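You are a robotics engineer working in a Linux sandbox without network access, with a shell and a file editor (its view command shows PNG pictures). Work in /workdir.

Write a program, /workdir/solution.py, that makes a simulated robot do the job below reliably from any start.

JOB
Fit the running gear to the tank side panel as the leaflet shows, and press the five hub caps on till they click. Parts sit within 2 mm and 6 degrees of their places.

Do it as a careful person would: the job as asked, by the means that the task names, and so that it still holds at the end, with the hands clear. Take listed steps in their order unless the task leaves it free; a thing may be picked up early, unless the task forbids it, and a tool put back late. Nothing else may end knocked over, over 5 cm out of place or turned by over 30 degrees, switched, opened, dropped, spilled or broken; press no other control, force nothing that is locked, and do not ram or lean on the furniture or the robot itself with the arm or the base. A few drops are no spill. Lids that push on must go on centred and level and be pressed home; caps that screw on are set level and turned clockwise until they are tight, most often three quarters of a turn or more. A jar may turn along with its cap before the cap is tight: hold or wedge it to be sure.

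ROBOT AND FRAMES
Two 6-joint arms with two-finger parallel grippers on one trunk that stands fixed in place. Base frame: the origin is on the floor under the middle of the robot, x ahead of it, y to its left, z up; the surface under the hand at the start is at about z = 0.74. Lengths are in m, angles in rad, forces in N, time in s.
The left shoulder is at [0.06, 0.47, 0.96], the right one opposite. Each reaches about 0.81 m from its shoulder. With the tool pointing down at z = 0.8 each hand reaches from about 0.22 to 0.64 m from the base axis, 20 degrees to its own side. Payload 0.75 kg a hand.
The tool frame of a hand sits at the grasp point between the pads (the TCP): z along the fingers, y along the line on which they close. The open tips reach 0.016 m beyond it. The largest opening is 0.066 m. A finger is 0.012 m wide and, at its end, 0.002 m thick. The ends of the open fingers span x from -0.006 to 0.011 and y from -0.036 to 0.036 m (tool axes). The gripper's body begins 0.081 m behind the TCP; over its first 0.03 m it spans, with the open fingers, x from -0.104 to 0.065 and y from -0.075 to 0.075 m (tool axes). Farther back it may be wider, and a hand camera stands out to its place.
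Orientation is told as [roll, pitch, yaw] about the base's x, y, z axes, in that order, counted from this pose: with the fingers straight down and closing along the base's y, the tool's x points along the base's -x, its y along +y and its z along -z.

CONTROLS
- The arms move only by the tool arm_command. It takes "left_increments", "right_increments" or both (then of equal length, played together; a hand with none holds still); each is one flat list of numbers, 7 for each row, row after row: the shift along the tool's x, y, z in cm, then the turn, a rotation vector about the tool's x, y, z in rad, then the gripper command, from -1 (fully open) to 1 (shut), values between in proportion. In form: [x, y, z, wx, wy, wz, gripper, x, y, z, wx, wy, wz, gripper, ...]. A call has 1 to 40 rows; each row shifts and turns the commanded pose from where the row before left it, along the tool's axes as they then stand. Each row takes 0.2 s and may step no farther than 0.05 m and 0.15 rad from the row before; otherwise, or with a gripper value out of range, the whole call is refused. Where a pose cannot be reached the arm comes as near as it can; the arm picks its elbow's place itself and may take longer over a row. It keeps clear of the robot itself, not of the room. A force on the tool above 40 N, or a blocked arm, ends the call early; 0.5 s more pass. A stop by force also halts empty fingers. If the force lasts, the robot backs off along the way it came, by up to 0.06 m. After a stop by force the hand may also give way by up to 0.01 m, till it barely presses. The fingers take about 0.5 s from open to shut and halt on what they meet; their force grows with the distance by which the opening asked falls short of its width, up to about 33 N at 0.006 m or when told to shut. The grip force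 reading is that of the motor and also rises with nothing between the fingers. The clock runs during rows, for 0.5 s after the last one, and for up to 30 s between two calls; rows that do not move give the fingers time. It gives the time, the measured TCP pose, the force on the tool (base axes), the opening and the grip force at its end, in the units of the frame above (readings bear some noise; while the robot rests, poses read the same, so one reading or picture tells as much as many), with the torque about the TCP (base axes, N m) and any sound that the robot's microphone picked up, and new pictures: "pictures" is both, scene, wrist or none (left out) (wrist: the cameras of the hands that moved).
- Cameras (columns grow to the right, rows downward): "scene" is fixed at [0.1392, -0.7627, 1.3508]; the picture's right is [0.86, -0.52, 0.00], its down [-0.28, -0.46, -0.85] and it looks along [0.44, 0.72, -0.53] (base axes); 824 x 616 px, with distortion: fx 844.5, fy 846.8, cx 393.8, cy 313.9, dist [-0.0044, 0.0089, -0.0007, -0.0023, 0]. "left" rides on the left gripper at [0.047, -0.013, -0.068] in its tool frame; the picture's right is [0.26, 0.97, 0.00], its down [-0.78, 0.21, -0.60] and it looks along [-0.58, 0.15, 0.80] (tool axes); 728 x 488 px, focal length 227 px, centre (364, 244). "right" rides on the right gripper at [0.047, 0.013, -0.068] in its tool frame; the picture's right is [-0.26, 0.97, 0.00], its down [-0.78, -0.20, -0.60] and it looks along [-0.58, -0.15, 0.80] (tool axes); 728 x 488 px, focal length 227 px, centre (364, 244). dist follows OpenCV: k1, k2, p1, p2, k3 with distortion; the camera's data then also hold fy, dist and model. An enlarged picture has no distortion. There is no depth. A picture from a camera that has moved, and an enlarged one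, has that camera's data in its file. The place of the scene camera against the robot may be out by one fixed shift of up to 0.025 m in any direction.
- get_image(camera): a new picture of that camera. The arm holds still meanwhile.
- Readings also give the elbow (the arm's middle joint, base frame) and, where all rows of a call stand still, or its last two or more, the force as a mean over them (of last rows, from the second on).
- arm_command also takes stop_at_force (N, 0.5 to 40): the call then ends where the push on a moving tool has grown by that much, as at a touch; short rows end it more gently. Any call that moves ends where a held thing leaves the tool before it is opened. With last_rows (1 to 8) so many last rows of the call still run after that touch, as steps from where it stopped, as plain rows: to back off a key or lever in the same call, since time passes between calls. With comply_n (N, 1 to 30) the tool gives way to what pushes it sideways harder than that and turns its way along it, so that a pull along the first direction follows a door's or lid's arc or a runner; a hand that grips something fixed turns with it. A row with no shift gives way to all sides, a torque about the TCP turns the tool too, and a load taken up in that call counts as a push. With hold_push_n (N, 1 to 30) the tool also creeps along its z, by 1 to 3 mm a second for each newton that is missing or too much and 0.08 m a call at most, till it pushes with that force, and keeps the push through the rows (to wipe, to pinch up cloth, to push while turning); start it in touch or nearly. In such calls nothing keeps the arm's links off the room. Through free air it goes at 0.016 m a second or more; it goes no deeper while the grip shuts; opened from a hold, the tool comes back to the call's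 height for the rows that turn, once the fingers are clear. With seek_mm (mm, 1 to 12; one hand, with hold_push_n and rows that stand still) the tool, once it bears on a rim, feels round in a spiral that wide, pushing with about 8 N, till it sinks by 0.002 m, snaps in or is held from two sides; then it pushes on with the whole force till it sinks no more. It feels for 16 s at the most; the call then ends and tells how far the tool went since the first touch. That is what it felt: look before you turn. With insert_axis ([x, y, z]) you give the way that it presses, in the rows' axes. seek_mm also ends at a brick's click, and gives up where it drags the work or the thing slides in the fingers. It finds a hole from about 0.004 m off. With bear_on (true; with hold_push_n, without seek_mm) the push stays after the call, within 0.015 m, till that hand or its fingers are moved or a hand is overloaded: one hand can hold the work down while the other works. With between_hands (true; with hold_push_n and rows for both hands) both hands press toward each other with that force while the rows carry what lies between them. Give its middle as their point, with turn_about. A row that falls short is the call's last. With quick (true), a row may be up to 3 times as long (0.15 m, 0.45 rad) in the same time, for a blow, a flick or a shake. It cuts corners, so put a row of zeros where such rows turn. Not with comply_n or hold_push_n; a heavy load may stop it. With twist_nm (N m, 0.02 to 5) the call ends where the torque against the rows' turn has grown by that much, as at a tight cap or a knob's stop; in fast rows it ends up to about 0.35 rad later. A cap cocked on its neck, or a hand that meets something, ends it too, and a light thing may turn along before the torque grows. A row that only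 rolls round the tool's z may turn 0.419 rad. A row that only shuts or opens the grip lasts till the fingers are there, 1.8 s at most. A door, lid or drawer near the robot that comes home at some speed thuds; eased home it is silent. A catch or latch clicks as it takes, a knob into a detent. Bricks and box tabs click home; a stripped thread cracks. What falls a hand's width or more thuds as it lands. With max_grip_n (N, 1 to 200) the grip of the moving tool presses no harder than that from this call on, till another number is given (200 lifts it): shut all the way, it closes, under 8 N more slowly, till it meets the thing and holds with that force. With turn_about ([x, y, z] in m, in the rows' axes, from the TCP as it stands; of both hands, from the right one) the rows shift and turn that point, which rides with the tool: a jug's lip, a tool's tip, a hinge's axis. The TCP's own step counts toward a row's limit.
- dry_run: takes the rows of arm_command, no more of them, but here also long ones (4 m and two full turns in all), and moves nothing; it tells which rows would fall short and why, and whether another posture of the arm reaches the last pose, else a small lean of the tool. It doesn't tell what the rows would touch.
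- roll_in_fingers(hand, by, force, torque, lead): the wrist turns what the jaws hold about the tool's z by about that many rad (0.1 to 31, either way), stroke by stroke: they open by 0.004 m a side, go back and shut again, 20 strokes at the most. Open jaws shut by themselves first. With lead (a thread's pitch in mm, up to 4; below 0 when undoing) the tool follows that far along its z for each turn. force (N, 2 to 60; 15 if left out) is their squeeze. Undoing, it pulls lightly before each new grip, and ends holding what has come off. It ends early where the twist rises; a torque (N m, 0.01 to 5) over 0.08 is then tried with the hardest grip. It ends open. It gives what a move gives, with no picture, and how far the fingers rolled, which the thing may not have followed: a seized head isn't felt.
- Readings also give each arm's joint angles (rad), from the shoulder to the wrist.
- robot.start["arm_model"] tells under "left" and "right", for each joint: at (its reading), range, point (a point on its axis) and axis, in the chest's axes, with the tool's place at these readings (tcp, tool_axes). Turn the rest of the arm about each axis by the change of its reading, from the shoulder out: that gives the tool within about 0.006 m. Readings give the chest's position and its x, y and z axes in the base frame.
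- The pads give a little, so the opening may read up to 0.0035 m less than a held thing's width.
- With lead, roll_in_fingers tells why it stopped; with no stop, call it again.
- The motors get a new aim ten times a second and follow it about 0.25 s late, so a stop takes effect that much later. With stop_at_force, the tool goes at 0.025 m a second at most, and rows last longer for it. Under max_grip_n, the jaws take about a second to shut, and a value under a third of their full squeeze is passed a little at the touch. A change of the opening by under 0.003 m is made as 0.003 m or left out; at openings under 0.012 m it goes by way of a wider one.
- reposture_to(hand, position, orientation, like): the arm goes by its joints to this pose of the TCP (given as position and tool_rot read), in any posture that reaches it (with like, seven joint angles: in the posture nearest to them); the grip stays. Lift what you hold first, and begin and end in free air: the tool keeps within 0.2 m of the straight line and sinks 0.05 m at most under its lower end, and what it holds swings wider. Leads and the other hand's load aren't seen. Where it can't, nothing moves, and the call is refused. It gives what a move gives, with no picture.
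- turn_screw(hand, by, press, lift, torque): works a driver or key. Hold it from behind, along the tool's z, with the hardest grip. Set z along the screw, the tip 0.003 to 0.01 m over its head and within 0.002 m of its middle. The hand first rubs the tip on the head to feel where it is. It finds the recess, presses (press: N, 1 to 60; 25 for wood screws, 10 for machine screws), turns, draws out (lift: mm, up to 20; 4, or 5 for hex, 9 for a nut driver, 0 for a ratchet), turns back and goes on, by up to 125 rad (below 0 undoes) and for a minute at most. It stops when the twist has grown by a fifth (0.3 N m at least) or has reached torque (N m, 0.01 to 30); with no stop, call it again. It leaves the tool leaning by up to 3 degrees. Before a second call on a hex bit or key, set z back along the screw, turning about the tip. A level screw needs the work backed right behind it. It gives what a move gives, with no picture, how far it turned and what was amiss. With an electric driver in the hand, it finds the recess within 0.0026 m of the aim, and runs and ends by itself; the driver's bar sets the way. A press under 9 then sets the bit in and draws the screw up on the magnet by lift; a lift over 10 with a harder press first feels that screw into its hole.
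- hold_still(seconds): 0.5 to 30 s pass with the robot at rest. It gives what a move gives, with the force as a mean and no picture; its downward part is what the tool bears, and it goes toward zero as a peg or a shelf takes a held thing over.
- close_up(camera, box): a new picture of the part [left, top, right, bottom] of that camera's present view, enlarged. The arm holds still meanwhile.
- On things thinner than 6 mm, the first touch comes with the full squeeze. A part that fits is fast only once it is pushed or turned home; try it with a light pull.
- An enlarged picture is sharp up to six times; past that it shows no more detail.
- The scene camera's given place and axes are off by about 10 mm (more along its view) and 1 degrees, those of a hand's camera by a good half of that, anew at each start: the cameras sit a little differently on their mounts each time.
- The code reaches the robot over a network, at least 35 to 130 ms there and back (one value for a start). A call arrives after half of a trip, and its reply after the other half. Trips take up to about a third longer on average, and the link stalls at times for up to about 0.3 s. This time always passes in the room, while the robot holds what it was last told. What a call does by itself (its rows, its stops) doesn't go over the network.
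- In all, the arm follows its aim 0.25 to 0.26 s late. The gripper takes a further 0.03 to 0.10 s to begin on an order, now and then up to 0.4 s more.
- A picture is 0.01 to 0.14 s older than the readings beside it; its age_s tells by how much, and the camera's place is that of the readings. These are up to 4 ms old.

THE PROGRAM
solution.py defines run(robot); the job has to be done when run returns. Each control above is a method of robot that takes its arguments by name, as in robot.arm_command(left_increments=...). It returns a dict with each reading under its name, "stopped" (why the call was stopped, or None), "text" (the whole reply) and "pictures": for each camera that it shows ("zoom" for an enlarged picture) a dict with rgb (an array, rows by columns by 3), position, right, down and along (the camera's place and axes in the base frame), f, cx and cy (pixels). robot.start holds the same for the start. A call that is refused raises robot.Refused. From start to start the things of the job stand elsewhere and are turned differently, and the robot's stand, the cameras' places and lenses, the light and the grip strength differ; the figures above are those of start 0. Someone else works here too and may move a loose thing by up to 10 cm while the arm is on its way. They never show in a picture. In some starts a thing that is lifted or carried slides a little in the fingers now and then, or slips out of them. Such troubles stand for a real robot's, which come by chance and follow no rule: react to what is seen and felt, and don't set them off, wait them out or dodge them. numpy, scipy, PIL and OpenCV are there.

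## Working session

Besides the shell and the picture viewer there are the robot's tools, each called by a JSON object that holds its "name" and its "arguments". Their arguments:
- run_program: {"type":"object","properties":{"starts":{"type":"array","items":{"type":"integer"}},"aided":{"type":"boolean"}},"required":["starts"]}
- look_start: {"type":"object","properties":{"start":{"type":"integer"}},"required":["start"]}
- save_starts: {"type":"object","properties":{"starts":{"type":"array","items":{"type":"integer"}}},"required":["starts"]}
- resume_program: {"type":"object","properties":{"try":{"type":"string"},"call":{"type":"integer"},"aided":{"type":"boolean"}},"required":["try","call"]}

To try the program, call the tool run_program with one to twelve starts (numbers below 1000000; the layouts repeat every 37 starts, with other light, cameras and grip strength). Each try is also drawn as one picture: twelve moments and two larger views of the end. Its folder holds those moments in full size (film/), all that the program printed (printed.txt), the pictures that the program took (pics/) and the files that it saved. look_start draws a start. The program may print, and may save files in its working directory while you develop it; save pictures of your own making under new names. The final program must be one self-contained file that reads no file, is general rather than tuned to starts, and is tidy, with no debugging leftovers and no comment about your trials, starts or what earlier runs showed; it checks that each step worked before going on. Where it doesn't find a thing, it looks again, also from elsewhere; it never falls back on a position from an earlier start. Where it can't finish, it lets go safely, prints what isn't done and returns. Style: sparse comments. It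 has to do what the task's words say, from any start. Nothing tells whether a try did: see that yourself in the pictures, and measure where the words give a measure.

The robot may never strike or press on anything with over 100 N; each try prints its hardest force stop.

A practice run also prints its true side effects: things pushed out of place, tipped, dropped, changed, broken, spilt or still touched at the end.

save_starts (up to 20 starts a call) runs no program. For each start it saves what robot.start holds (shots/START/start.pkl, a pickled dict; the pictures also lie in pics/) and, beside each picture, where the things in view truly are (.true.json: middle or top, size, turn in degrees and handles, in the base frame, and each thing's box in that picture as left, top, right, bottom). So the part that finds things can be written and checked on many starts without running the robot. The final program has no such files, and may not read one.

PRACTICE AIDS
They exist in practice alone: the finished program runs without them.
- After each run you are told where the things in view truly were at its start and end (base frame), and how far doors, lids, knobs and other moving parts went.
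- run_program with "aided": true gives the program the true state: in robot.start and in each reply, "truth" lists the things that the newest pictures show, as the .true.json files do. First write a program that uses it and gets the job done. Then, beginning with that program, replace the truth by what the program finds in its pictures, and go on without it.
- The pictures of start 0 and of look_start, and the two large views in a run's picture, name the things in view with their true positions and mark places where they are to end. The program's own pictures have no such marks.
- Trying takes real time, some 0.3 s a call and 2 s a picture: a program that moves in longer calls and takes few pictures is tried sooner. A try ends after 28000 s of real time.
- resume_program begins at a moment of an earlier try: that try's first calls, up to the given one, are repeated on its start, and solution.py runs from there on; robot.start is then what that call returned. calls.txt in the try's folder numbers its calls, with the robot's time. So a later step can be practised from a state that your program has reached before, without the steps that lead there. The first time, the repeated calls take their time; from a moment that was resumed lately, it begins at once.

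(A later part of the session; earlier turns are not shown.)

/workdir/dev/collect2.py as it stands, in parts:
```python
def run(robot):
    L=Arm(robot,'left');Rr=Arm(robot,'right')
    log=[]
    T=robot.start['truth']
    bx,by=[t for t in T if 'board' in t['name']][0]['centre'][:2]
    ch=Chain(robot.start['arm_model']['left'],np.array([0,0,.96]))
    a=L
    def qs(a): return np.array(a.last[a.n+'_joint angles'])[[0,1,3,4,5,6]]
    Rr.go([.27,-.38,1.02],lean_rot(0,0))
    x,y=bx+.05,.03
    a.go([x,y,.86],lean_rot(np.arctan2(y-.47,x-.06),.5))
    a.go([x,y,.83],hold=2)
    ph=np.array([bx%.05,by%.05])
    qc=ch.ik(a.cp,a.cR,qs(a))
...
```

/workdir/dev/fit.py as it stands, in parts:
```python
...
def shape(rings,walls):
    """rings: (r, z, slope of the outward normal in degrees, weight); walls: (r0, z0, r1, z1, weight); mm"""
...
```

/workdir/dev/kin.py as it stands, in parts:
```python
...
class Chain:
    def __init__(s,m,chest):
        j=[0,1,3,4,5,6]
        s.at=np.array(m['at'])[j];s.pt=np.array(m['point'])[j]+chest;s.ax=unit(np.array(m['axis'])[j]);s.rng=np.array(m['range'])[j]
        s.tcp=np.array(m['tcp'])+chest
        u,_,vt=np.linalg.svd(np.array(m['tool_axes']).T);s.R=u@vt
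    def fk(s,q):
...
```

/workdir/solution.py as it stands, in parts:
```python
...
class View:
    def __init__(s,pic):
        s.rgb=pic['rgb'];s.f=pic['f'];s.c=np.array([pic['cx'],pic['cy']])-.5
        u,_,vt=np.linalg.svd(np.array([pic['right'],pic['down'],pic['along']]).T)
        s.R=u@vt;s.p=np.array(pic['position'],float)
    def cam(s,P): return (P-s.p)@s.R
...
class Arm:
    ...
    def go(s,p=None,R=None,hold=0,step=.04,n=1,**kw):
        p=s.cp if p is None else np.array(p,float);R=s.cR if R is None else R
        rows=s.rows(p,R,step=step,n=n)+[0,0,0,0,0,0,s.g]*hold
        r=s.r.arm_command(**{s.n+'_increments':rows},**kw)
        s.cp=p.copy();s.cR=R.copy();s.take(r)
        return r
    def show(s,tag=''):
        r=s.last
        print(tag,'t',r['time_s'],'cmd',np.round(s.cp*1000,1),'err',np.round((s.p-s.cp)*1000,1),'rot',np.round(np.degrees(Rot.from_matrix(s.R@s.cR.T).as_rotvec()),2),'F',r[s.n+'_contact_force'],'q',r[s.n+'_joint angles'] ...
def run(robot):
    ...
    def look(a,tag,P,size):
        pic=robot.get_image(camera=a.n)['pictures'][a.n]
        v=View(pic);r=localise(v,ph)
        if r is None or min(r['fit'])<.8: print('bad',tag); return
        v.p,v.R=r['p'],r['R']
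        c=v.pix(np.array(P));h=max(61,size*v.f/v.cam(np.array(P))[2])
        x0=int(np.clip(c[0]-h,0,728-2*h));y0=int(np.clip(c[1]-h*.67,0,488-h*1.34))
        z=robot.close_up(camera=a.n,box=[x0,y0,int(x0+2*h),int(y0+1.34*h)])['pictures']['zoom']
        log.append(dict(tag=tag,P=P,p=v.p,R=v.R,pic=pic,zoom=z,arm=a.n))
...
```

View /tmp/m.png

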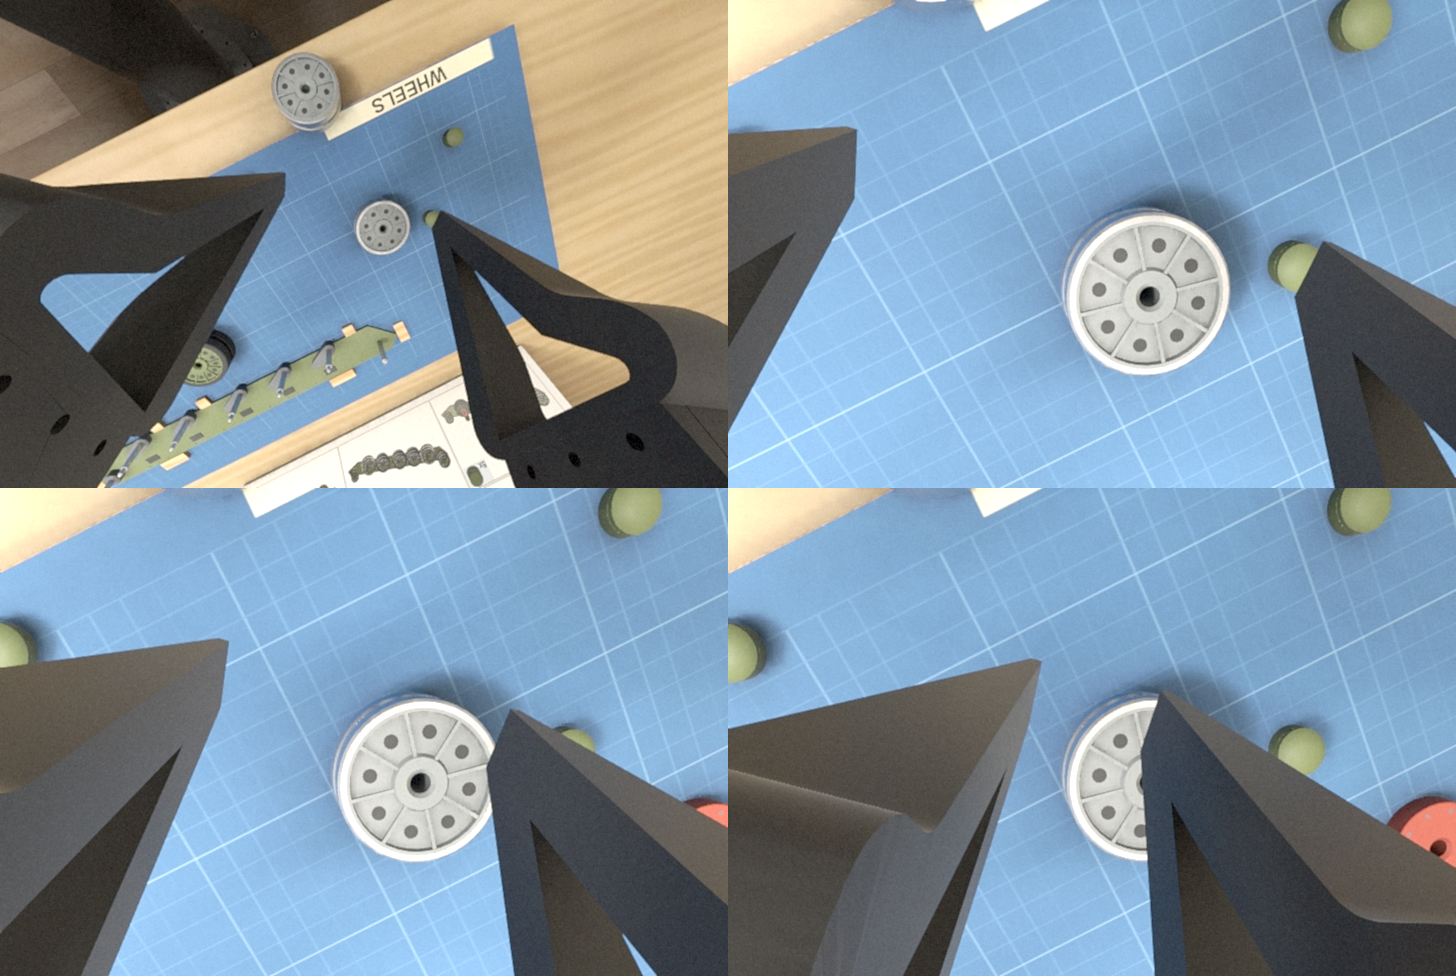

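```bash
mkdir -p /workdir/dev/src; cd /workdir/dev/src; df -h /workdir | tail -1; ls ../../runs/008_start18/pics | head -8; du -sh ../../runs/*; head -5 ../../runs/008_start18/calls.txt
cat > a_core.py <<'E'
"""Fits the running gear to the tank side panel and presses the hub caps on.

Everything is reckoned in the frame of the cutting mat, whose grid tells the hand cameras where they are.
"""
import itertools

import cv2
import numpy as np
from scipy import ndimage
from scipy.spatial.transform import Rotation

MM = 1e-3
UP = np.array([0.0, 0.0, 1.0])
TABLE_HEIGHT = 0.74
BOARD_THICKNESS = 0.008
BOARD_HALF = np.array([0.15, 0.40])
MAJOR, MINOR = 0.05, 0.01


class Setback(Exception):
    """A step did not work out; it may be tried again."""


# ---------------------------------------------------------------- geometry

def norm(v):
    return np.linalg.norm(v, axis=-1)


def unit(v):
    return v / np.maximum(norm(v), 1e-12)[..., None]


def expm(v):
    return Rotation.from_rotvec(v).as_matrix()


def logm(R):
    return Rotation.from_matrix(R).as_rotvec()


def orthonormal(columns):
    u, _, vt = np.linalg.svd(np.array(columns, float).T)
    return u @ vt


def pose(R=np.eye(3), p=(0, 0, 0)):
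    T = np.zeros(np.broadcast_shapes(np.shape(R)[:-2], np.shape(p)[:-1]) + (4, 4))
    T[..., :3, :3], T[..., :3, 3], T[..., 3, 3] = R, p, 1
    return T


def turn(axis, angle):
    """Pose turned about the x, y or z axis (0, 1, 2)."""
    i, j = (axis + 1) % 3, (axis + 2) % 3
    T = np.tile(np.eye(4), np.shape(angle) + (1, 1))
    T[..., i, i] = T[..., j, j] = np.cos(angle)
    T[..., j, i] = np.sin(angle)
    T[..., i, j] = -T[..., j, i]
    return T


def apply(T, points):
    return points @ np.swapaxes(T[..., :3, :3], -1, -2) + (T[..., None, :3, 3] if T.ndim > 2 else T[:3, 3])


def shifted(T, by):
    return pose(p=by) @ T


def difference(A, B):
    """Shift and turn that lead from pose A to pose B."""
    return np.concatenate([B[..., :3, 3] - A[..., :3, 3], logm(B[..., :3, :3] @ np.swapaxes(A[..., :3, :3], -1, -2))], -1)


def swing(a, b):
    """Smallest rotation that takes direction a to direction b."""
    across = np.cross(a, b)
    return expm(unit(across + [1e-12, 0, 0]) * np.arctan2(norm(across), a @ b))


def angle_between(a, b):
    return np.arccos(np.clip((a * b).sum(-1), -1, 1))


def leaning(azimuth, lean):
    """Tool pointing down, its fingers leaning out toward the azimuth."""
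    return turn(2, azimuth) @ turn(1, np.pi - np.asarray(lean))


class Chain:
    """Waist, shoulder, elbow and a spherical wrist; all angles are zero with the arm straight up."""
    USED = [0, 1, 3, 4, 5, 6]
    AXES = [2, 1, 1, 2, 1, 2]

    def __init__(self, model, chest):
        points = np.array(model['point'])[self.USED] + chest
        tcp = pose(orthonormal(model['tool_axes']), np.array(model['tcp']) + chest)
        self.shoulder = points[1]
        self.links = norm(np.diff([points[1], points[2], points[4], tcp[:3, 3]], axis=0))
        home = self.solve(tcp)
        self.sign = np.sign((self.joints(home)[2] * np.array(model['axis'])[self.USED]).sum(1))
        self.zero = home - self.sign * np.array(model['at'])[self.USED]

    def from_readings(self, angles):
        return self.zero + self.sign * np.array(angles)[self.USED]

    def joints(self, q):
        """Tool pose, and each joint's place and axis."""
        upper, fore, hand = self.links
        T, places, axes = pose(p=self.shoulder), [], []
        for j, (axis, link) in enumerate(zip(self.AXES, (0, upper, fore, 0, 0, hand))):
            T = T @ turn(axis, q[..., j])
            places.append(T[..., :3, 3])
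            axes.append(T[..., :3, axis])
            T = T @ pose(p=(0, 0, link))
        return T, np.stack(places, -2), np.stack(axes, -2)

    def tool(self, q):
        return self.joints(q)[0]

    def solve(self, T):
        upper, fore, hand = self.links
        w = T[..., :3, 3] - hand * T[..., :3, 2] - self.shoulder
        waist = np.arctan2(w[..., 1], w[..., 0])
        elbow = np.arccos(np.clip(((w * w).sum(-1) - upper ** 2 - fore ** 2) / (2 * upper * fore), -1, 1))
        lift = np.arctan2(norm(w[..., :2]), w[..., 2]) - np.arctan2(fore * np.sin(elbow), upper + fore * np.cos(elbow))
        M = turn(1, -lift - elbow) @ turn(2, -waist) @ T
        return np.stack([waist, lift, elbow, np.arctan2(M[..., 1, 2], M[..., 0, 2]),
                         np.arccos(np.clip(M[..., 2, 2], -1, 1)), np.arctan2(M[..., 2, 1], -M[..., 2, 0])], -1)

    def torques(self, q, point, force):
        _, places, axes = self.joints(q)
        return (np.cross(point[..., None, :] - places, force) * axes).sum(-1)

    def load(self, q):
        """How much of the arm's own weight bears on each joint."""
        T, places, _ = self.joints(q)
        ends = [places[..., 1, :], places[..., 2, :], places[..., 4, :], T[..., :3, 3]]
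        return sum(self.torques(q, (a + b) / 2, -UP) * (np.arange(6) < count)
                   for a, b, count in zip(ends, ends[1:], (2, 3, 6)))
E
cat > b_grid.py <<'E'


# ---------------------------------------------------------------- cameras and the mat's grid

class View:
    """A picture with the pose of its camera."""

    def __init__(self, picture, T):
        self.rgb, self.f, self.T = picture['rgb'], picture['f'], T
        self.centre = np.array([picture['cx'], picture['cy']]) - 0.5
        self.size = np.array(self.rgb.shape[1::-1])
        self.fixed = False
        self.hidden = np.zeros(self.rgb.shape[:2], np.uint8)
        self.blurred = {}

    @property
    def eye(self):
        return self.T[:3, 3]

    def depth(self, points):
        return (points - self.eye) @ self.T[:3, 2]

    def pixels(self, points):
        q = (points - self.eye) @ self.T[:3, :3]
        return q[..., :2] / np.maximum(q[..., 2:], 1e-4) * self.f + self.centre

    def rays(self, uv):
        return np.concatenate([(uv - self.centre) / self.f, np.ones(uv.shape[:-1] + (1,))], -1)

    def shows(self, uv):
        return sample(self.hidden, uv, 1) == 0

    def tones(self, sigma):
        if sigma not in self.blurred:
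            self.blurred[sigma] = np.log(cv2.GaussianBlur(self.rgb.astype(np.float32), (0, 0), sigma) + 20)
        return self.blurred[sigma]


def sample(image, uv, outside=0):
    flat = np.clip(uv, -1e4, 1e4).astype(np.float32).reshape(-1, uv.shape[-2], 2)
    values = cv2.remap(image, flat, None, cv2.INTER_LINEAR, borderValue=(outside,) * 4)
    return values.reshape(uv.shape[:-1] + image.shape[2:])


def blue_mask(rgb):
    r, g, b = cv2.split(cv2.GaussianBlur(rgb, (0, 0), 1.2).astype(np.float32))
    return (b > 1.25 * r + 6) & (b > 1.08 * g) & (g > 1.12 * r) & (b > 45)


def grid_marks(view):
    """Points on the mat's light lines: their rays, the planes through their lines, and their strengths."""
    mat = cv2.morphologyEx(blue_mask(view.rgb).astype(np.uint8), cv2.MORPH_CLOSE, np.ones((3, 3), np.uint8))
    mat = cv2.erode(mat, np.ones((9, 9), np.uint8), borderValue=0) > 0
    grey = np.log(view.rgb.astype(np.float32) @ np.float32([0.5, 0.4, 0.1]) + 8)
    gx, gy, xx, xy, yy = (ndimage.gaussian_filter(grey, 1.2, order=order)
                          for order in ((0, 1), (1, 0), (0, 2), (1, 1), (2, 0)))
    power = np.maximum(np.hypot((xx - yy) / 2, xy) - (xx + yy) / 2, 0) * mat
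    angle = np.arctan2(cv2.GaussianBlur(-2 * power * xy, (0, 0), 3), cv2.GaussianBlur(power * (yy - xx), (0, 0), 3)) / 2
    nx, ny = np.cos(angle), np.sin(angle)
    bend = -(xx * nx * nx + 2 * xy * nx * ny + yy * ny * ny)
    offset = (gx * nx + gy * ny) / np.maximum(bend, 1e-6)
    y, x = np.nonzero(mat & (bend > 0.003) & (np.abs(offset) * np.maximum(np.abs(nx), np.abs(ny)) <= 0.55))
    if len(x) < 150:
        return None
    best = np.argsort(-bend[y, x])[:7000]
    at = y[best], x[best]
    rays = view.rays(np.c_[at[1] + nx[at] * offset[at], at[0] + ny[at] * offset[at]])
    planes = unit(np.cross(rays, np.c_[-ny[at], nx[at], 0 * nx[at]]))
    return rays, planes, np.minimum(bend[at] / np.percentile(bend[at], 90), 1.3)


def sort_marks(marks, R):
    """Keeps the marks that run along a grid direction and tells the axis that each lies across."""
    rays, planes, strength = marks
    tilt = np.abs(planes @ R.T)[:, :2]
    good = (tilt.min(1) < 0.12) & (unit(rays) @ R[2] < -0.2)
    return rays[good], tilt.argmax(1)[good], strength[good]


def level_on_grid(marks, R):
    _, planes, strength = marks
    for scale in (0.15, 0.1, 0.07, 0.05, 0.04, 0.03, 0.03, 0.02, 0.02):
        normals = planes @ R.T
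        along = np.eye(3)[np.abs(normals[:, :2]).argmin(1)]
        error, J = (normals * along).sum(1), np.cross(normals, along)
        JW = J.T * (strength / (1 + (error / scale) ** 2)) ** 2
        R = expm(-np.linalg.solve(JW @ J + 1e-3 * np.eye(3), JW @ error)) @ R
    return R


def place_on_grid(marks, R, guess):
    """The camera's place that suits the grid's spacing and lies nearest to the guess."""
    rays, across, strength = sort_marks(marks, R)
    d = rays @ R.T
    slope = d[np.arange(len(d)), across] / -d[:, 2]
    weight = strength ** 2 / (1 + (norm(d[:, :2]) / d[:, 2] / 2) ** 4)
    step = MAJOR / 100
    comb = sum(share * np.exp(-0.5 * (off_line(np.arange(100) * step, period) / max(0.8 * MM, 0.006 * guess[2])) ** 2)
               for period, share in ((MAJOR, 1), (MINOR, 0.3)))
    comb = np.conj(np.fft.rfft(comb - comb.mean()))
    best = (-np.inf, guess)
    for height in np.arange(max(guess[2] - 0.03, 0.015), guess[2] + 0.03, 0.003 * guess[2]):
        score, place = 0, np.r_[guess[:2], height]
        for axis in (0, 1):
            mine = across == axis
            counts = np.bincount(np.rint((guess[axis] + height * slope[mine]) / step).astype(int) % 100, weight[mine], 100)
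            match = np.fft.irfft(np.fft.rfft(counts) * comb, 100)
            score += match.max() / np.sqrt(counts.sum() + 1e-9)
            place[axis] -= off_line(match.argmax() * step, MAJOR)
        best = max(best, (score, place), key=lambda pair: pair[0])
    return best[1]


def off_line(x, period):
    return (x + period / 2) % period - period / 2


def fit_grid(marks, f, guess):
    """Refines a camera pose; also tells what share of the marks it explains."""
    rays, across, strength = sort_marks(marks, guess[:3, :3])
    if min((across == 0).sum(), (across == 1).sum()) < 40:
        return guess, 0.0
    rows, T = np.arange(len(rays)), guess
    prior = np.diag(np.repeat([0.05 / MM, 10.0], 3) ** 2)
    for period, scale in [(MAJOR, s) for s in (6, 4, 3, 2, 1.5, 1)] + [(MINOR, s) for s in (1, 0.7, 0.5, 0.4, 0.4)]:
        d = rays @ T[:3, :3].T
        reach = -T[2, 3] / d[:, 2]
        G = np.eye(3)[across]
        G[:, 2] = -d[rows, across] / d[:, 2]
        pixel = norm((G @ T[:3, :3])[:, :2]) * reach / f
        error = off_line((T[:3, 3] + d * reach[:, None])[rows, across], period) / pixel
        J = np.c_[G, np.cross(d, G) * reach[:, None]] / pixel[:, None]
        JW = J.T * (strength ** (2 if period == MAJOR else 1) / (1 + (error / scale) ** 2) ** 2 * (period / pixel > 4 * scale))
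        step = -np.linalg.solve(JW @ J + prior, JW @ error + prior @ difference(guess, T))
        T = pose(expm(step[3:]) @ T[:3, :3], T[:3, 3] + step[:3])
    return T, min(np.average(np.abs(error) < 0.8, weights=strength ** 2 * (across == axis)) for axis in (0, 1))


def localise(view, trusted):
    """Corrects the view's pose by the grid. A trusted guess is good to a few millimetres."""
    marks, guess = grid_marks(view), view.T
    if marks is None:
        return
    if trusted:
        T, share = fit_grid(marks, view.f, guess)
        if share > 0.85 and norm(T[:3, 3] - guess[:3, 3]) < 5 * MM:
            view.T, view.fixed = T, True
            return
    nudges = [(0, 0, 0)] + [(0, 0, yaw) for yaw in (0.12, -0.12)] + list(itertools.product((0.08, -0.08), (0.08, -0.08), (0,)))
    for nudge in nudges:
        R = level_on_grid(marks, expm(nudge) @ guess[:3, :3])
        if norm(logm(R @ guess[:3, :3].T)) < (0.05 if trusted else 0.35):
            T, share = fit_grid(marks, view.f, pose(R, place_on_grid(marks, R, guess[:3, 3])))
            if share > 0.85 and norm(T[:3, 3] - guess[:3, 3]) < (0.012 if trusted else 0.05):
                view.T, view.fixed = T, True
                return
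E
```

```text
/dev/vda        252G  2.2G   79G   3% /
000_left.json
000_left.png
000_right.json
000_right.png
000_scene.json
000_scene.png
003_left.json
003_left.png
1.7M	../../runs/002_start1
22M	../../runs/004_start22
17M	../../runs/005_start0
95M	../../runs/006_start17
95M	../../runs/006_start22
122M	../../runs/007_start36
136M	../../runs/008_start18
1 1.6 s arm_command
2 4.2 s arm_command
3 4.2 s get_image
4 4.4 s close_up
5 6.4 s arm_command
```

```bash
cd /workdir/dev/src; cat > e_arm.py <<'E'


# ---------------------------------------------------------------- arms

class Arm:
    """One arm with its camera. It learns its own errors from every picture that the grid has fixed."""
    PLAY = np.array([4.0, 30.0, 10.0, 9.0, 10.0, 9.0]) * 1e-3
    # base shift, joint offsets, joint sag, tool shift, tool turn
    DOUBT = np.r_[0.3, 0.3, 0.006, [0.04] * 6, [0.05] * 6, [0.005] * 3, [0.02] * 3]
    NOISE = np.repeat([0.8 * MM, 0.003], 3)

    def __init__(self, robot, name):
        start = robot.start
        self.robot, self.name = robot, name
        self.chain = Chain(start['arm_model'][name], np.array(start['chest position']))
        self.side = np.sign(self.chain.shoulder[1])
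        self.note(start)
        picture = start['pictures'][name]
        camera = pose(orthonormal([picture['right'], picture['down'], picture['along']]), picture['position'])
        self.mount = np.linalg.inv(self.chain.tool(self.reading)) @ camera
        self.expected = np.r_[0, 0, -TABLE_HEIGHT - BOARD_THICKNESS, np.zeros(18)]
        self.errors, self.spread = self.expected.copy(), np.diag(self.DOUBT ** 2)
        self.fixes = []
        self.command, self.goal = self.reading.copy(), self.reading.copy()
        self.slack, self.bias, self.residual = np.zeros(6), np.zeros(6), np.zeros(6)
        self.play = self.PLAY.copy()
        self.opening = OPENING
        self.synced = False

    def note(self, reply):
        self.reply = reply
        self.reading = self.chain.from_readings(reply[self.name + '_joint angles'])
        self.width = reply[self.name + '_width']

    def predict(self, q, errors=None):
        e = self.errors if errors is None else errors
        return pose(p=e[:3]) @ self.chain.tool(q + e[3:9] + e[9:15] * self.chain.load(q)) @ pose(expm(e[18:]), e[15:18])

    def solve(self, T):
        e = self.errors
        bare = self.chain.solve(pose(p=-e[:3]) @ T @ np.linalg.inv(pose(expm(e[18:]), e[15:18]))) - e[3:9]
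        return bare - e[9:15] * self.chain.load(bare - e[9:15] * self.chain.load(bare))

    def sensitivity(self, q):
        T = self.predict(q)
        return T, np.stack([difference(T, self.predict(q, self.errors + 1e-5 * d)) / 1e-5 for d in np.eye(21)], -1)

    def calibrate(self):
        q, cameras = (np.array(column) for column in zip(*self.fixes[:12], *self.fixes[12:][-60:]))
        for _ in range(2):
            T, J = self.sensitivity(q)
            error = difference(T, cameras @ np.linalg.inv(self.mount)) / self.NOISE
            weight = 1 / (1 + norm(error) / 8)
            J = (J / self.NOISE[:, None] * weight[:, None, None]).reshape(-1, 21)
            self.spread = np.linalg.inv(J.T @ J + np.diag(self.DOUBT ** -2))
            self.errors = self.errors + self.spread @ (J.T @ (error * weight[:, None]).ravel()
                                                       + (self.expected - self.errors) / self.DOUBT ** 2)

    def move_origin(self, by):
        self.errors[:3] -= by
        self.expected[:3] -= by
        self.fixes = [(q, shifted(camera, -by)) for q, camera in self.fixes]

    @property
    def joints(self):
        return self.reading + self.residual

    @property
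    def tool(self):
        return self.predict(self.joints)

    @property
    def shoulder(self):
        return self.chain.shoulder + self.errors[:3]

    def look(self, free=True):
        """Takes a picture and learns from it where the hand is. A hand that bears on something teaches nothing."""
        picture = self.robot.get_image(camera=self.name)['pictures'][self.name]
        view = View(picture, self.tool @ self.mount)
        J = self.sensitivity(self.reading)[1][:3]
        guess = view.T  #D
        localise(view, np.trace(J @ self.spread @ J.T) < (3 * MM) ** 2)
        LOG.append(('look', self.name, self.reading.copy(), guess, view.T, view.fixed, self.width, self.robot.count))  #D
        if view.fixed:
            before = self.joints
            if free and all(np.abs(q - self.reading).max() > 0.03 for q, _ in self.fixes[-3:]):
                self.fixes.append((self.reading, view.T))
                self.calibrate()
            self.residual = self.solve(view.T @ np.linalg.inv(self.mount)) - self.reading
            self.bias = self.bias - (self.joints - before)
            self.goal = self.goal + self.joints - before
        return view

    def close_up(self, view, point, radius):
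        """An enlarged picture round a point, taken from where the view was taken."""
        half = np.clip(radius * view.f / view.depth(point) / view.size[1], 1 / 12, 1 / 2) * view.size
        corner = np.clip(view.pixels(point) - half, 0, view.size - 2 * half)
        box = [int(v) for v in np.r_[corner, corner + 2 * half]]
        zoom = View(self.robot.close_up(camera=self.name, box=box)['pictures']['zoom'], view.T)
        zoom.fixed = view.fixed
        LOG.append(('zoom', self.name, view.T, view.fixed, self.width, self.robot.count))  #D
        return zoom

    def sync(self):
        """Tells the motors a pose outright, so that the steps that follow start from a known one."""
        T = self.chain.tool(self.reading)
        orientation = Rotation.from_matrix(T[:3, :3] @ np.diag([-1.0, 1, -1])).as_euler('xyz')
        command = self.reading
        try:
            self.note(self.robot.reposture_to(hand=self.name, position=T[:3, 3].tolist(), orientation=orientation.tolist(),
                                              like=list(self.reply[self.name + '_joint angles'])))
        except self.robot.Refused:
            return
        LOG.append(('sync', self.name, command, self.reading.copy(), self.reply['text']))  #D
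        self.command, self.slack, self.synced = command, np.zeros(6), True
        self.settle()

    def settle(self):
        self.goal = self.joints
        self.bias = self.command - self.slack - self.goal

    def send(self, commands, stride=0.04, rest=1, **options):
        """Plays joint commands as rows; tells whether all of them ran."""
        poses = [self.chain.tool(self.command)]
        for a, b in zip([self.command] + commands, commands):
            probe = self.chain.tool(np.linspace(a, b, 9))
            steps = difference(probe[:-1], probe[1:])
            count = 8 * max(norm(steps[:, :3]).max() / stride, norm(steps[:, 3:]).max() / 0.12, np.abs(b - a).max() / 1.6)
            poses += list(self.chain.tool(np.linspace(a, b, int(count) + 2)[1:]))
        poses += poses[-1:] * rest
        grip = float(np.clip(1 - 2 * self.opening / OPENING, -1, 1))
        steps = np.linalg.inv(poses[:-1]) @ np.array(poses[1:])
        rows = np.c_[100 * steps[:, :3, 3], logm(steps[:, :3, :3]), np.full(len(steps), grip)]
        self.heard = ''
        for first in range(0, len(rows), 40):
            self.note(self.robot.arm_command(**{self.name + '_increments': rows[first:first + 40].ravel().tolist()}, **options))
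            self.heard += self.reply['text']
            if self.reply['stopped']:
                say('STOPPED', self.name, self.reply['stopped'])  #D
                self.command, self.slack, self.synced = self.reading.copy(), np.zeros(6), False
                self.settle()
                return False
        self.command = ([self.command] + commands)[-1]
        return True

    def follow(self, path, free=True, **options):
        """Moves through joint targets. Each joint's command leads by its play, so that it does not trail."""
        commands = []
        for q in path:
            moving = np.abs(q - self.goal) > 0.0003
            slack = np.where(moving, np.sign(q - self.goal) * self.play / 2, self.slack)
            if np.abs(q - self.goal).max() > 0.02 and np.any(slack * self.slack <= 0):
                commands.append(self.goal + self.bias + slack)
            self.goal, self.slack = np.where(moving, q, self.goal), slack
            commands.append(self.goal + self.bias + slack)
        was = self.reading  #D
        done = self.send(commands, **options)
        LOG.append(('move', self.name, was, self.command.copy(), self.slack.copy(), self.reading.copy(), self.joints - self.goal, free, done))  #D
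        if free:
            self.settle()
        return done
E
cat > z_dev.py <<'E'
import pickle, time
LOG = []
_out = open('log.txt', 'w')
np.set_printoptions(suppress=True, linewidth=200, precision=2)
def say(*a):
    print(*a, file=_out, flush=True)
class Tap:
    """dev only: counts calls and keeps the replies without pictures"""
    def __init__(s, robot):
        s.r = robot; s.start = robot.start; s.Refused = robot.Refused; s.count = 0; s.calls = []; s.truth = robot.start.get('truth')
    def __getattr__(s, name):
        def call(**kw):
            r = getattr(s.r, name)(**kw)
            s.count += 1
            keep = dict(r); keep['pictures'] = {k: {a: b for a, b in v.items() if a != 'rgb'} for k, v in (r.get('pictures') or {}).items()}
            s.calls.append((name, kw, keep))
            if r.get('truth'): s.truth = r['truth']
            return r
        return call
    def dump(s):
        st = dict(s.start); st['pictures'] = {k: {a: b for a, b in v.items() if a != 'rgb'} for k, v in st['pictures'].items()}
        pickle.dump(dict(log=LOG, calls=s.calls, start=st), open('log.pkl', 'wb'))
E
cat > x_test1.py <<'E'
OPENING=0.066
def run(robot):
    robot=Tap(robot)
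    try: go(robot)
    finally: robot.dump()
def go(robot):
    arms=[Arm(robot,n) for n in ('left','right')]
    rng=np.random.default_rng(0)
    b=np.array([t for t in robot.start['truth'] if 'board' in t['name']][0]['centre'])*[1,1,0]
    for a in arms:
        a.sync();say(a.reply['text'])
        a.move_origin(b)
    def T_of(a,p,lean,da=0):
        d=p-a.shoulder
        return pose(p=p)@leaning(np.arctan2(d[1],d[0])+da,lean)
    for a,o in (arms,arms[::-1]):
        o.follow([o.solve(T_of(o,np.array([.27,o.side*.38,.27])-b,0))])
        sg=a.side
        a.follow([a.solve(T_of(a,np.array([.38,sg*.2,.22])-b,0))])
        for op in (0,.066):
            a.opening=op;a.send([],rest=5);a.look()
        for p,lean,da in [((-.12,.33,.2),-.1,0),((0,.33,.2),0,0),((0.03,.33,.16),.2,.5),((0,.15,.2),.3,0),((0,.03,.18),.5,0),((-.12,.05,.2),.1,0),((-.14,.18,.16),0,-.5*sg),((-.05,.25,.1),-.2,.6*sg)]:
            T=T_of(a,np.array(p)*[1,sg,1],lean,da);q=a.solve(T)
            if q[2]<.35: say('far',p);continue
            a.follow([q]);v=a.look();say('pose',p,v.fixed,difference(T,a.tool)*1e3)
        v=a.look();a.close_up(v,a.tool[:3,3],.045)
        for p,lean,da in [((.056,.116,.06),.5,0),((.056,.008,.06),.62,0),((.056,.06,.06),.55,.3),((0,.3,.06),.5,.7),((-.1,.1,.06),.1,0)]:
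            T=T_of(a,np.array(p)*[1,sg,1],lean,da)
            while a.solve(shifted(T,.04*UP))[2]<.38: lean+=.02;T=T_of(a,np.array(p)*[1,sg,1],lean,da)
            say('servo',p,lean,a.solve(T))
            a.follow([a.solve(shifted(T,.04*UP))]);a.look();say('  up',difference(shifted(T,.04*UP),a.tool)*1e3)
            for i in range(5):
                a.follow([a.solve(T)]);v=a.look();say('    ',v.fixed,difference(T,a.tool)*1e3,(a.joints-a.solve(T))*1e3)
            a.follow([a.solve(shifted(T,.04*UP))]);a.look();say('  up',difference(shifted(T,.04*UP),a.tool)*1e3)
        say(a.errors*1e3)
E
cat > ../build.sh <<'E'
#!/bin/bash
# dev build: build.sh main.py  (keeps #D lines);  final build: build.sh final
cd /workdir/dev/src
if [ "$1" = final ]; then cat [a-h]_*.py | grep -v '#D$' > /workdir/solution.py
else cat [a-h]_*.py z_dev.py "$@" > /workdir/solution.py; fi
E
chmod +x ../build.sh; ../build.sh x_test1.py; cd /workdir; python3 - <<'E'
import os;os.chdir('/tmp')
import sys;sys.path.insert(0,'/workdir')
import solution as S,pickle,numpy as np
s=pickle.load(open('/workdir/shots/0/start.pkl','rb'))
class R: start=s
for n in ('left','right'):
    a=S.Arm(R,n);print(a.chain.sign,a.chain.zero,a.chain.links*1e3,a.mount[:3,3]*1e3,a.chain.tool(a.reading)[:3,3]*1e3,s[n+'_position'])
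E
```

```text
[-1.  1.  1. -1.  1. -1.] [-0.   0.2 -0.2  0.  -0.  -0. ] [305.85 299.99 199.73] [ 47.8  -12.19 -68.  ] [ 334.98  110.54 1029.11] [0.335, 0.1107, 1.0293]
[1. 1. 1. 1. 1. 1.] [ 0.   0.2 -0.2 -0.  -0.   0. ] [305.83 300.01 199.83] [ 46.5   13.95 -66.92] [ 383.23 -161.82  955.7 ] [0.3835, -0.1617, 0.956]
```

{"name": "run_program", "arguments": {"starts": [43], "aided": true}}

```text
start 43: the program ran to its end; ended at 147 s after 184 calls; force stops 0; side effects: none; picture: runs/009_start43/film.png
truly, at the start (base frame, m): rubber-tyred road wheel middle [0.656, -0.205, 0.759], turned -13.0 degrees; steel-rimmed road wheel middle [0.49, 0.127, 0.759], turned -108.0 degrees; steel-rimmed road wheel middle [0.476, -0.265, 0.759], turned -115.0 degrees; steel-rimmed road wheel middle [0.393, 0.342, 0.759], turned -99.0 degrees; rubber-tyred road wheel middle [0.651, 0.432, 0.759], turned 175.0 degrees; final drive cover middle [0.501, 0.437, 0.753], turned -19.0 degrees; drive wheel middle [0.387, -0.051, 0.758], turned -160.0 degrees; small idler wheel middle [0.605, -0.12, 0.758], turned -83.0 degrees; hub cap middle [0.676, 0.369, 0.754], turned 33.0 degrees; hub cap middle [0.557, 0.376, 0.754], turned 110.0 degrees; hub cap middle [0.464, 0.053, 0.754], turned 139.0 degrees; hub cap middle [0.546, 0.011, 0.754], turned 52.0 degrees; hub cap middle [0.427, 0.078, 0.754], turned 164.0 degrees; wheels project board middle [0.535, 0.1, 0.746], turned -90.0 degrees; tank side panel middle [0.607, 0.1, 0.766], turned -90.0 degrees
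truly, at the end (base frame, m): rubber-tyred road wheel middle [0.656, -0.205, 0.759], turned -13.0 degrees; steel-rimmed road wheel middle [0.49, 0.127, 0.759], turned -108.0 degrees; steel-rimmed road wheel middle [0.476, -0.265, 0.759], turned -115.0 degrees; steel-rimmed road wheel middle [0.393, 0.342, 0.759], turned -99.0 degrees; rubber-tyred road wheel middle [0.651, 0.432, 0.759], turned 175.0 degrees; final drive cover middle [0.501, 0.437, 0.753], turned -19.0 degrees; drive wheel middle [0.387, -0.051, 0.758], turned -160.0 degrees; small idler wheel middle [0.605, -0.12, 0.758], turned -83.0 degrees; hub cap middle [0.676, 0.369, 0.754], turned 33.0 degrees; hub cap middle [0.557, 0.376, 0.754], turned 110.0 degrees; hub cap middle [0.464, 0.053, 0.754], turned 139.0 degrees; hub cap middle [0.546, 0.011, 0.754], turned 52.0 degrees; hub cap middle [0.427, 0.078, 0.754], turned 164.0 degrees; wheels project board middle [0.535, 0.1, 0.746], turned -90.0 degrees; tank side panel middle [0.607, 0.1, 0.766], turned -90.0 degrees; wheels leaflet middle [0.827, 0.115, 0.873], turned -86.0 degrees
```

```bash
cd /workdir; cat runs/009_start43/log.txt | cut -c1-260; ls runs/009_start43/pics | head -12
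```

```text
time_s: 0.8
left_position: [0.453, 0.3687, 0.9927]
left_tool_rot: [0.007, 0.018, -0.002]
left_contact_force: [-0.4, -0.1, 3.5]
left_wrist_torque: [-0.03, 0.0, -0.01]
left_width: 0.066
left_finger_force: 0.1
left_joint angles: [0.253, 0.187, 0.0, 1.557, -0.002, 1.419, 0.25]
left_elbow: [0.17, 0.441, 1.2441]
right_position: [0.3503, -0.0454, 1.0026]
right_tool_rot: [-0.014, 0.007, 0.003]
right_contact_force: [3.4, 5.2, 2.4]
right_wrist_torque: [-0.17, 0.21, 0.02]
right_width: 0.066
right_finger_force: 0.0
right_joint angles: [0.972, 0.602, 0.0, 0.873, -0.002, 1.682, 0.967]
right_elbow: [0.183, -0.2891, 1.1738]
chest position: [-0.0, -0.0001, 0.96]
chest axes: [[1.0, 0.0, 0.0], [0.0, 1.0, 0.0], [0.0, 0.0, 1.0]]
time_s: 1.6
left_position: [0.4529, 0.3688, 0.9925]
left_tool_rot: [0.007, 0.019, -0.002]
left_contact_force: [0.7, 0.5, 3.3]
left_wrist_torque: [-0.01, -0.05, -0.02]
left_width: 0.066
left_finger_force: 0.1
left_joint angles: [0.253, 0.187, 0.0, 1.557, -0.002, 1.419, 0.25]
left_elbow: [0.1711, 0.4411, 1.244]
right_position: [0.3498, -0.0454, 0.9992]
right_tool_rot: [-0.021, 0.012, 0.004]
right_contact_force: [0.9, 0.9, 3.7]
right_wrist_torque: [-0.08, 0.1, -0.03]
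right_width: 0.066
right_finger_force: 0.1
right_joint angles: [0.972, 0.607, 0.0, 0.876, -0.002, 1.682, 0.967]
right_elbow: [0.1839, -0.2882, 1.1731]
chest position: [-0.0, -0.0001, 0.96]
chest axes: [[1.0, 0.0, 0.0], [0.0, 1.0, 0.0], [0.0, 0.0, 1.0]]
pose (-0.12, 0.33, 0.2) False [ -0.15   1.48   3.51   6.42 -12.24   3.39]
pose (0, 0.33, 0.2) True [-7.64  6.86 -5.16 -3.72 16.97 -8.49]
pose (0.03, 0.33, 0.16) True [-0.53  2.68  0.56  3.19 -0.33  6.1 ]
pose (0, 0.15, 0.2) True [-0.02 -1.89  0.76  2.47  2.84 -2.5 ]
pose (0, 0.03, 0.18) True [-2.49 -0.21 -2.23  1.8   1.8  -4.12]
pose (-0.12, 0.05, 0.2) True [ 1.89  0.68  2.73 -5.03  1.12  9.83]
pose (-0.14, 0.18, 0.16) True [  2.4   -2.3    2.5    6.43 -15.45   0.79]
pose (-0.05, 0.25, 0.1) True [ -2.44   2.85  -3.99 -10.29  15.46  -5.08]
servo (0.056, 0.116, 0.06) 0.5 [-0.45  0.92  1.23  0.01  0.51 -0.06]
  up [ 0.44 -1.04 -0.85  1.41 -1.12 -1.33]
     True [-0.07 -0.83  0.89 -2.86  2.94  0.36] [-0.3  -0.4  -3.35 -6.4   5.16  3.19]
     True [ 1.19  1.1  -0.16 -2.49  0.72  1.45] [ 3.64  1.88 -2.94 -6.82  0.62  6.69]
     True [-0.34  1.27 -1.5   4.24  1.23  3.29] [ 0.22  1.34  2.19  9.02 -0.55 -9.06]
     True [-1.    0.42 -0.46  2.52  3.46 -2.54] [ 0.12 -0.97  2.12 -1.26  3.04  3.8 ]
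     True [ 0.7  -0.55  0.91 -2.65 -5.84 -2.29] [ 0.02 -1.21  1.3  -1.92 -6.49  3.77]
  up [-0.04  0.47 -0.63  3.38  5.86  5.64]
servo (0.056, 0.008, 0.06) 0.62 [-0.61  1.05  1.03  0.01  0.46 -0.06]
  up [-3.88 -2.45  0.41 -4.88 -2.67 -4.24]
     True [ 2.63  2.37 -0.06  3.73 -6.08 -6.82] [ 6.08  1.95 -2.28 -4.76 -2.61 18.56]
     True [-1.21  0.91 -0.74  5.31 17.21 11.09] [ -0.71   1.97  -8.84   4.54  24.13 -16.72]
     True [  2.07  -2.71   2.35  -8.5  -15.39  -6.9 ] [ -0.94   1.09  -3.12  -4.56 -15.47   9.93]
     True [-0.3   0.56 -0.68  0.34  4.76  7.18] [ -0.32   0.74  -0.77   5.13   4.19 -12.11]
     True [-0.78 -0.2  -1.22 -0.63 -1.05 -3.92] [-0.3   0.02  5.15 -4.54 -6.43  7.07]
  up [ 0.04  1.08 -2.11  5.39  4.92 -0.35]
servo (0.056, 0.06, 0.06) 0.55 [-0.6   1.01  1.09  0.36  0.57 -0.66]
  up [-0.1  -0.83  1.1  -0.25  1.51 -1.77]
     True [ 0.54 -1.18  2.06 -8.07 -8.29 -2.05] [ -0.25  -4.62   5.36   1.94 -12.24  -3.34]
     True [-0.77 -0.23  0.22 -4.55 -0.85  0.26] [-0.2  -3.41  6.66 -1.38 -6.52 -2.02]
     True [-0.09  1.56 -1.1  14.22  3.36 -4.41] [ 0.05  2.98 -4.14  5.84 11.5   5.92]
     True [ 0.73 -0.67 -0.22 -9.83  0.28 12.25] [  0.04   2.68  -3.84  -1.36  -1.61 -14.08]
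     True [ -0.81   0.39  -0.99  11.11   3.28 -15.01] [ 0.21  0.69  0.23 -4.44  4.23 21.81]
  up [ 0.74  0.28 -1.11 -2.61 -0.1  10.34]
servo (0, 0.3, 0.06) 0.5 [-0.31  0.72  1.63  0.72  0.59 -1.47]
  up [  1.03  -0.3    5.31 -12.12  -6.68   2.23]
     True [-0.38 -1.48 -1.22  1.47 -2.23 -5.81] [-3.67  1.89  3.21  9.86 -5.16 -8.19]
     True [-1.3   0.37 -0.17 -4.31  7.05  0.53] [  2.41  -2.32   1.56 -15.98   0.98  15.3 ]
     True [  1.76  -0.25   0.42  -3.87 -10.76  -0.56] [  0.98   0.03   1.19  12.11 -10.39 -13.5 ]
     True [-1.59  1.54 -1.25  6.65 12.84  4.38] [  0.73   3.2   -3.57 -10.25  13.85  11.35]
     True [ 1.49 -1.92  1.8  -0.17 -9.51  1.74] [ -4.7   -0.98  -2.84  10.34   0.38 -15.34]
  up [-1.86 -0.02 -0.35 -1.31  1.61 -3.37]
servo (-0.1, 0.1, 0.06) 0.1 [-0.63  0.73  1.5   0.01  0.83 -0.05]
  up [ 0.01  0.57 -2.21  6.79  1.89 -3.86]
     True [ 2.43 -1.28  1.89 -7.27 -2.4   2.64] [ 2.73  0.45 -8.14 -6.1   1.53  3.79]
     True [  1.21   1.34   0.46   1.78 -10.11   4.51] [  0.53  -3.59   5.63  10.68  -9.12 -10.55]
     True [-2.77 -0.47 -1.89  4.74 12.19 -5.65] [-2.78  4.49 -1.7  -4.87  9.82  5.83]
     True [ 0.65 -0.19 -0.16  3.81 -3.85 -2.67] [-1.7   1.59 -2.13  7.15 -0.33 -3.4 ]
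     True [ 0.57 -0.86  1.81 -7.05 -0.73  3.65] [ 1.32 -3.27 -1.05 -6.87 -0.36  1.84]
  up [-1.3   0.95 -0.53 -0.3   2.76  1.92]
[-539.03  -98.47 -749.17    2.2    -8.6     3.83   -9.04   -9.52   36.2     0.      6.73  -21.38   20.36   -5.43    0.     -5.04    3.93   -2.21   -2.31   -3.73    9.05]
pose (-0.12, 0.33, 0.2) True [-0.09  0.16 -0.08  8.09  1.13 -6.55]
pose (0, 0.33, 0.2) True [  1.92   0.02  -1.56 -12.1    6.29   1.87]
pose (0.03, 0.33, 0.16) True [ 1.39  3.83  1.25 13.98  1.77 -3.66]
far (0, 0.15, 0.2)
far (0, 0.03, 0.18)
far (-0.12, 0.05, 0.2)
pose (-0.14, 0.18, 0.16) True [-5.21  1.16 -0.61  1.68 -7.49  6.13]
pose (-0.05, 0.25, 0.1) True [ 0.64 -4.36 -0.32 -4.67 -0.98 -5.21]
servo (0.056, 0.116, 0.06) 0.56 [ 0.71  1.33  0.43 -0.01  0.83 -0.02]
  up [-0.43 -0.23 -2.68 -4.52  2.15  2.88]
     True [ 0.76  0.3  -1.13 -3.26  5.42 -8.06] [  0.69  15.17 -28.95  -4.78  20.07  11.09]
     True [-1.13  0.77 -1.52 -0.8   3.29  7.68] [  0.4    2.9   -1.75   6.98   1.84 -10.13]
     True [ 0.92 -0.9  -0.43  2.6  -7.32  1.71] [ -1.67  -6.5   17.22  -0.94 -17.97  -3.62]
     True [-0.19 -0.66  2.66  2.82  5.01 -9.16] [-0.55 -5.83  1.94  0.15  5.9  10.04]
     True [ 1.82  1.81  3.03  8.1  -8.84  3.86] [-0.51  1.29 -8.49  3.57 -4.82 -5.92]
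  up [ -1.64  -2.41  -6.56 -15.81   7.85   4.68]
servo (0.056, 0.008, 0.06) 1.1000000000000003 [ 0.82  1.5   0.35 -0.04  0.19  0.01]
  up [-1.36  1.37  3.15  8.61  1.05  0.85]
     True [-1.21 -0.05 29.96  2.58  2.91  4.3 ] [ -0.47 -77.38  54.95  32.07  22.43 -30.25]
     True [-1.05 -1.37 24.25 12.   -6.08 -1.71] [ -0.34 -75.24  78.53  -0.85 -16.14   4.92]
     True [-2.58 -3.52 16.45  3.03 -0.71 -4.08] [  0.11 -74.09  97.07 -24.31 -25.36  27.47]
     True [-4.79 -3.95 10.73 -1.24 -1.3   4.65] [  0.22 -73.11 113.52  10.06 -40.37 -13.3 ]
     True [-4.55 -6.33  5.81  4.52 -0.54 -8.23] [  0.4  -72.62 132.19 -67.36 -62.42  73.51]
  up [-4.58  0.95 -6.78 -5.4   6.13 24.23]
servo (0.056, 0.06, 0.06) 0.8500000000000003 [ 0.7   1.4   0.42  0.51  0.58 -0.73]
  up [ 3.13  4.65  2.23 -0.4  -5.04 37.72]
     True [-1.71  3.54  3.66  9.05  2.01  9.77] [  2.26   2.14 -13.37  13.18  10.61  -8.34]
     True [ 1.58  1.95  5.79  0.61 -7.55 -1.88] [  2.24   2.44 -22.66 -20.18   9.88  20.22]
     True [ 1.38  2.82  5.28  9.3  -9.78  1.95] [  1.5    3.01 -17.57   0.82   1.24  -0.08]
     True [ 1.41 -0.41  0.59 -2.6  -6.62  2.04] [-1.15  2.84 -7.27 -5.42  1.65 -1.67]
     True [ 0.28  0.45  0.56  5.33  6.88 -6.14] [-0.15  2.58 -6.58  0.3   3.27 11.22]
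  up [ -0.27  -0.29 -21.11 -25.54  28.87   2.22]
servo (0, 0.3, 0.06) 0.5 [ 0.39  0.86  1.34  0.58  0.68 -1.27]
  up [ 43.95  11.03  20.64   7.38 -14.05  -2.55]
     True [ -7.85  -7.46   5.52 -29.54  -7.03  -8.77] [  4.37 -41.72  48.78 -45.41 -16.72  36.84]
     True [-5.31 -0.98 -3.68 -5.34  5.64 -5.98] [  4.29  -5.84  23.95   0.93 -14.47   3.74]
     True [ 0.31 -0.86 -0.92 -2.46 -1.69  5.37] [-1.6   2.09 -0.95 -1.17  0.69 -6.79]
     True [ 1.57  0.04  1.01  4.43  4.39 -9.96] [-1.91  1.73 -6.58  1.21  4.28 10.51]
     True [ 2.07 -0.29  1.06 -3.8  -9.67 11.21] [-1.14  1.32 -6.9  -5.72  1.58 -9.42]
  up [ 3.91  5.9   0.95 14.16 11.45  4.63]
servo (-0.1, 0.1, 0.06) 0.1 [ 0.91  1.22  0.55 -0.01  1.28 -0.03]
  up [-22.49  13.36 -15.35  42.09  58.73 105.53]
     True [ 2.1  -3.33  1.78  5.61  2.04  0.25] [ -8.16 -13.8   21.39   6.11 -10.74  -9.64]
     True [-2.36 -0.38 -1.62 -5.64 -0.    4.82] [ 3.84 -3.46 12.12 -3.54 -4.22 -0.25]
     True [-0.35  0.08  0.33  2.61  8.64 -4.44] [-2.19  2.72 -6.76  8.51  7.34  0.62]
     True [ 1.55 -0.15  0.65 -2.39 -1.11  7.36] [ -1.68   5.79 -13.74  -1.56   9.09  -8.83]
     True [ 0.65  2.55 -0.66  5.91 -6.28 -6.59] [ 2.49  5.48 -7.99 -2.26 -5.97  9.6 ]
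  up [ 2.46  2.59 -0.39  0.68  3.02  3.38]
[-534.   -100.07 -746.4    -1.04   -4.19    4.12    1.72    2.33   25.47    0.      3.87   -5.78   12.41   20.21    0.     -0.65   -1.8     1.91   -4.55   -8.05    6.37]
000_left.json
000_left.png
000_right.json
000_right.png
000_scene.json
000_scene.png
007_left.json
007_left.png
009_left.json
009_left.png
012_left.json
012_left.png
```

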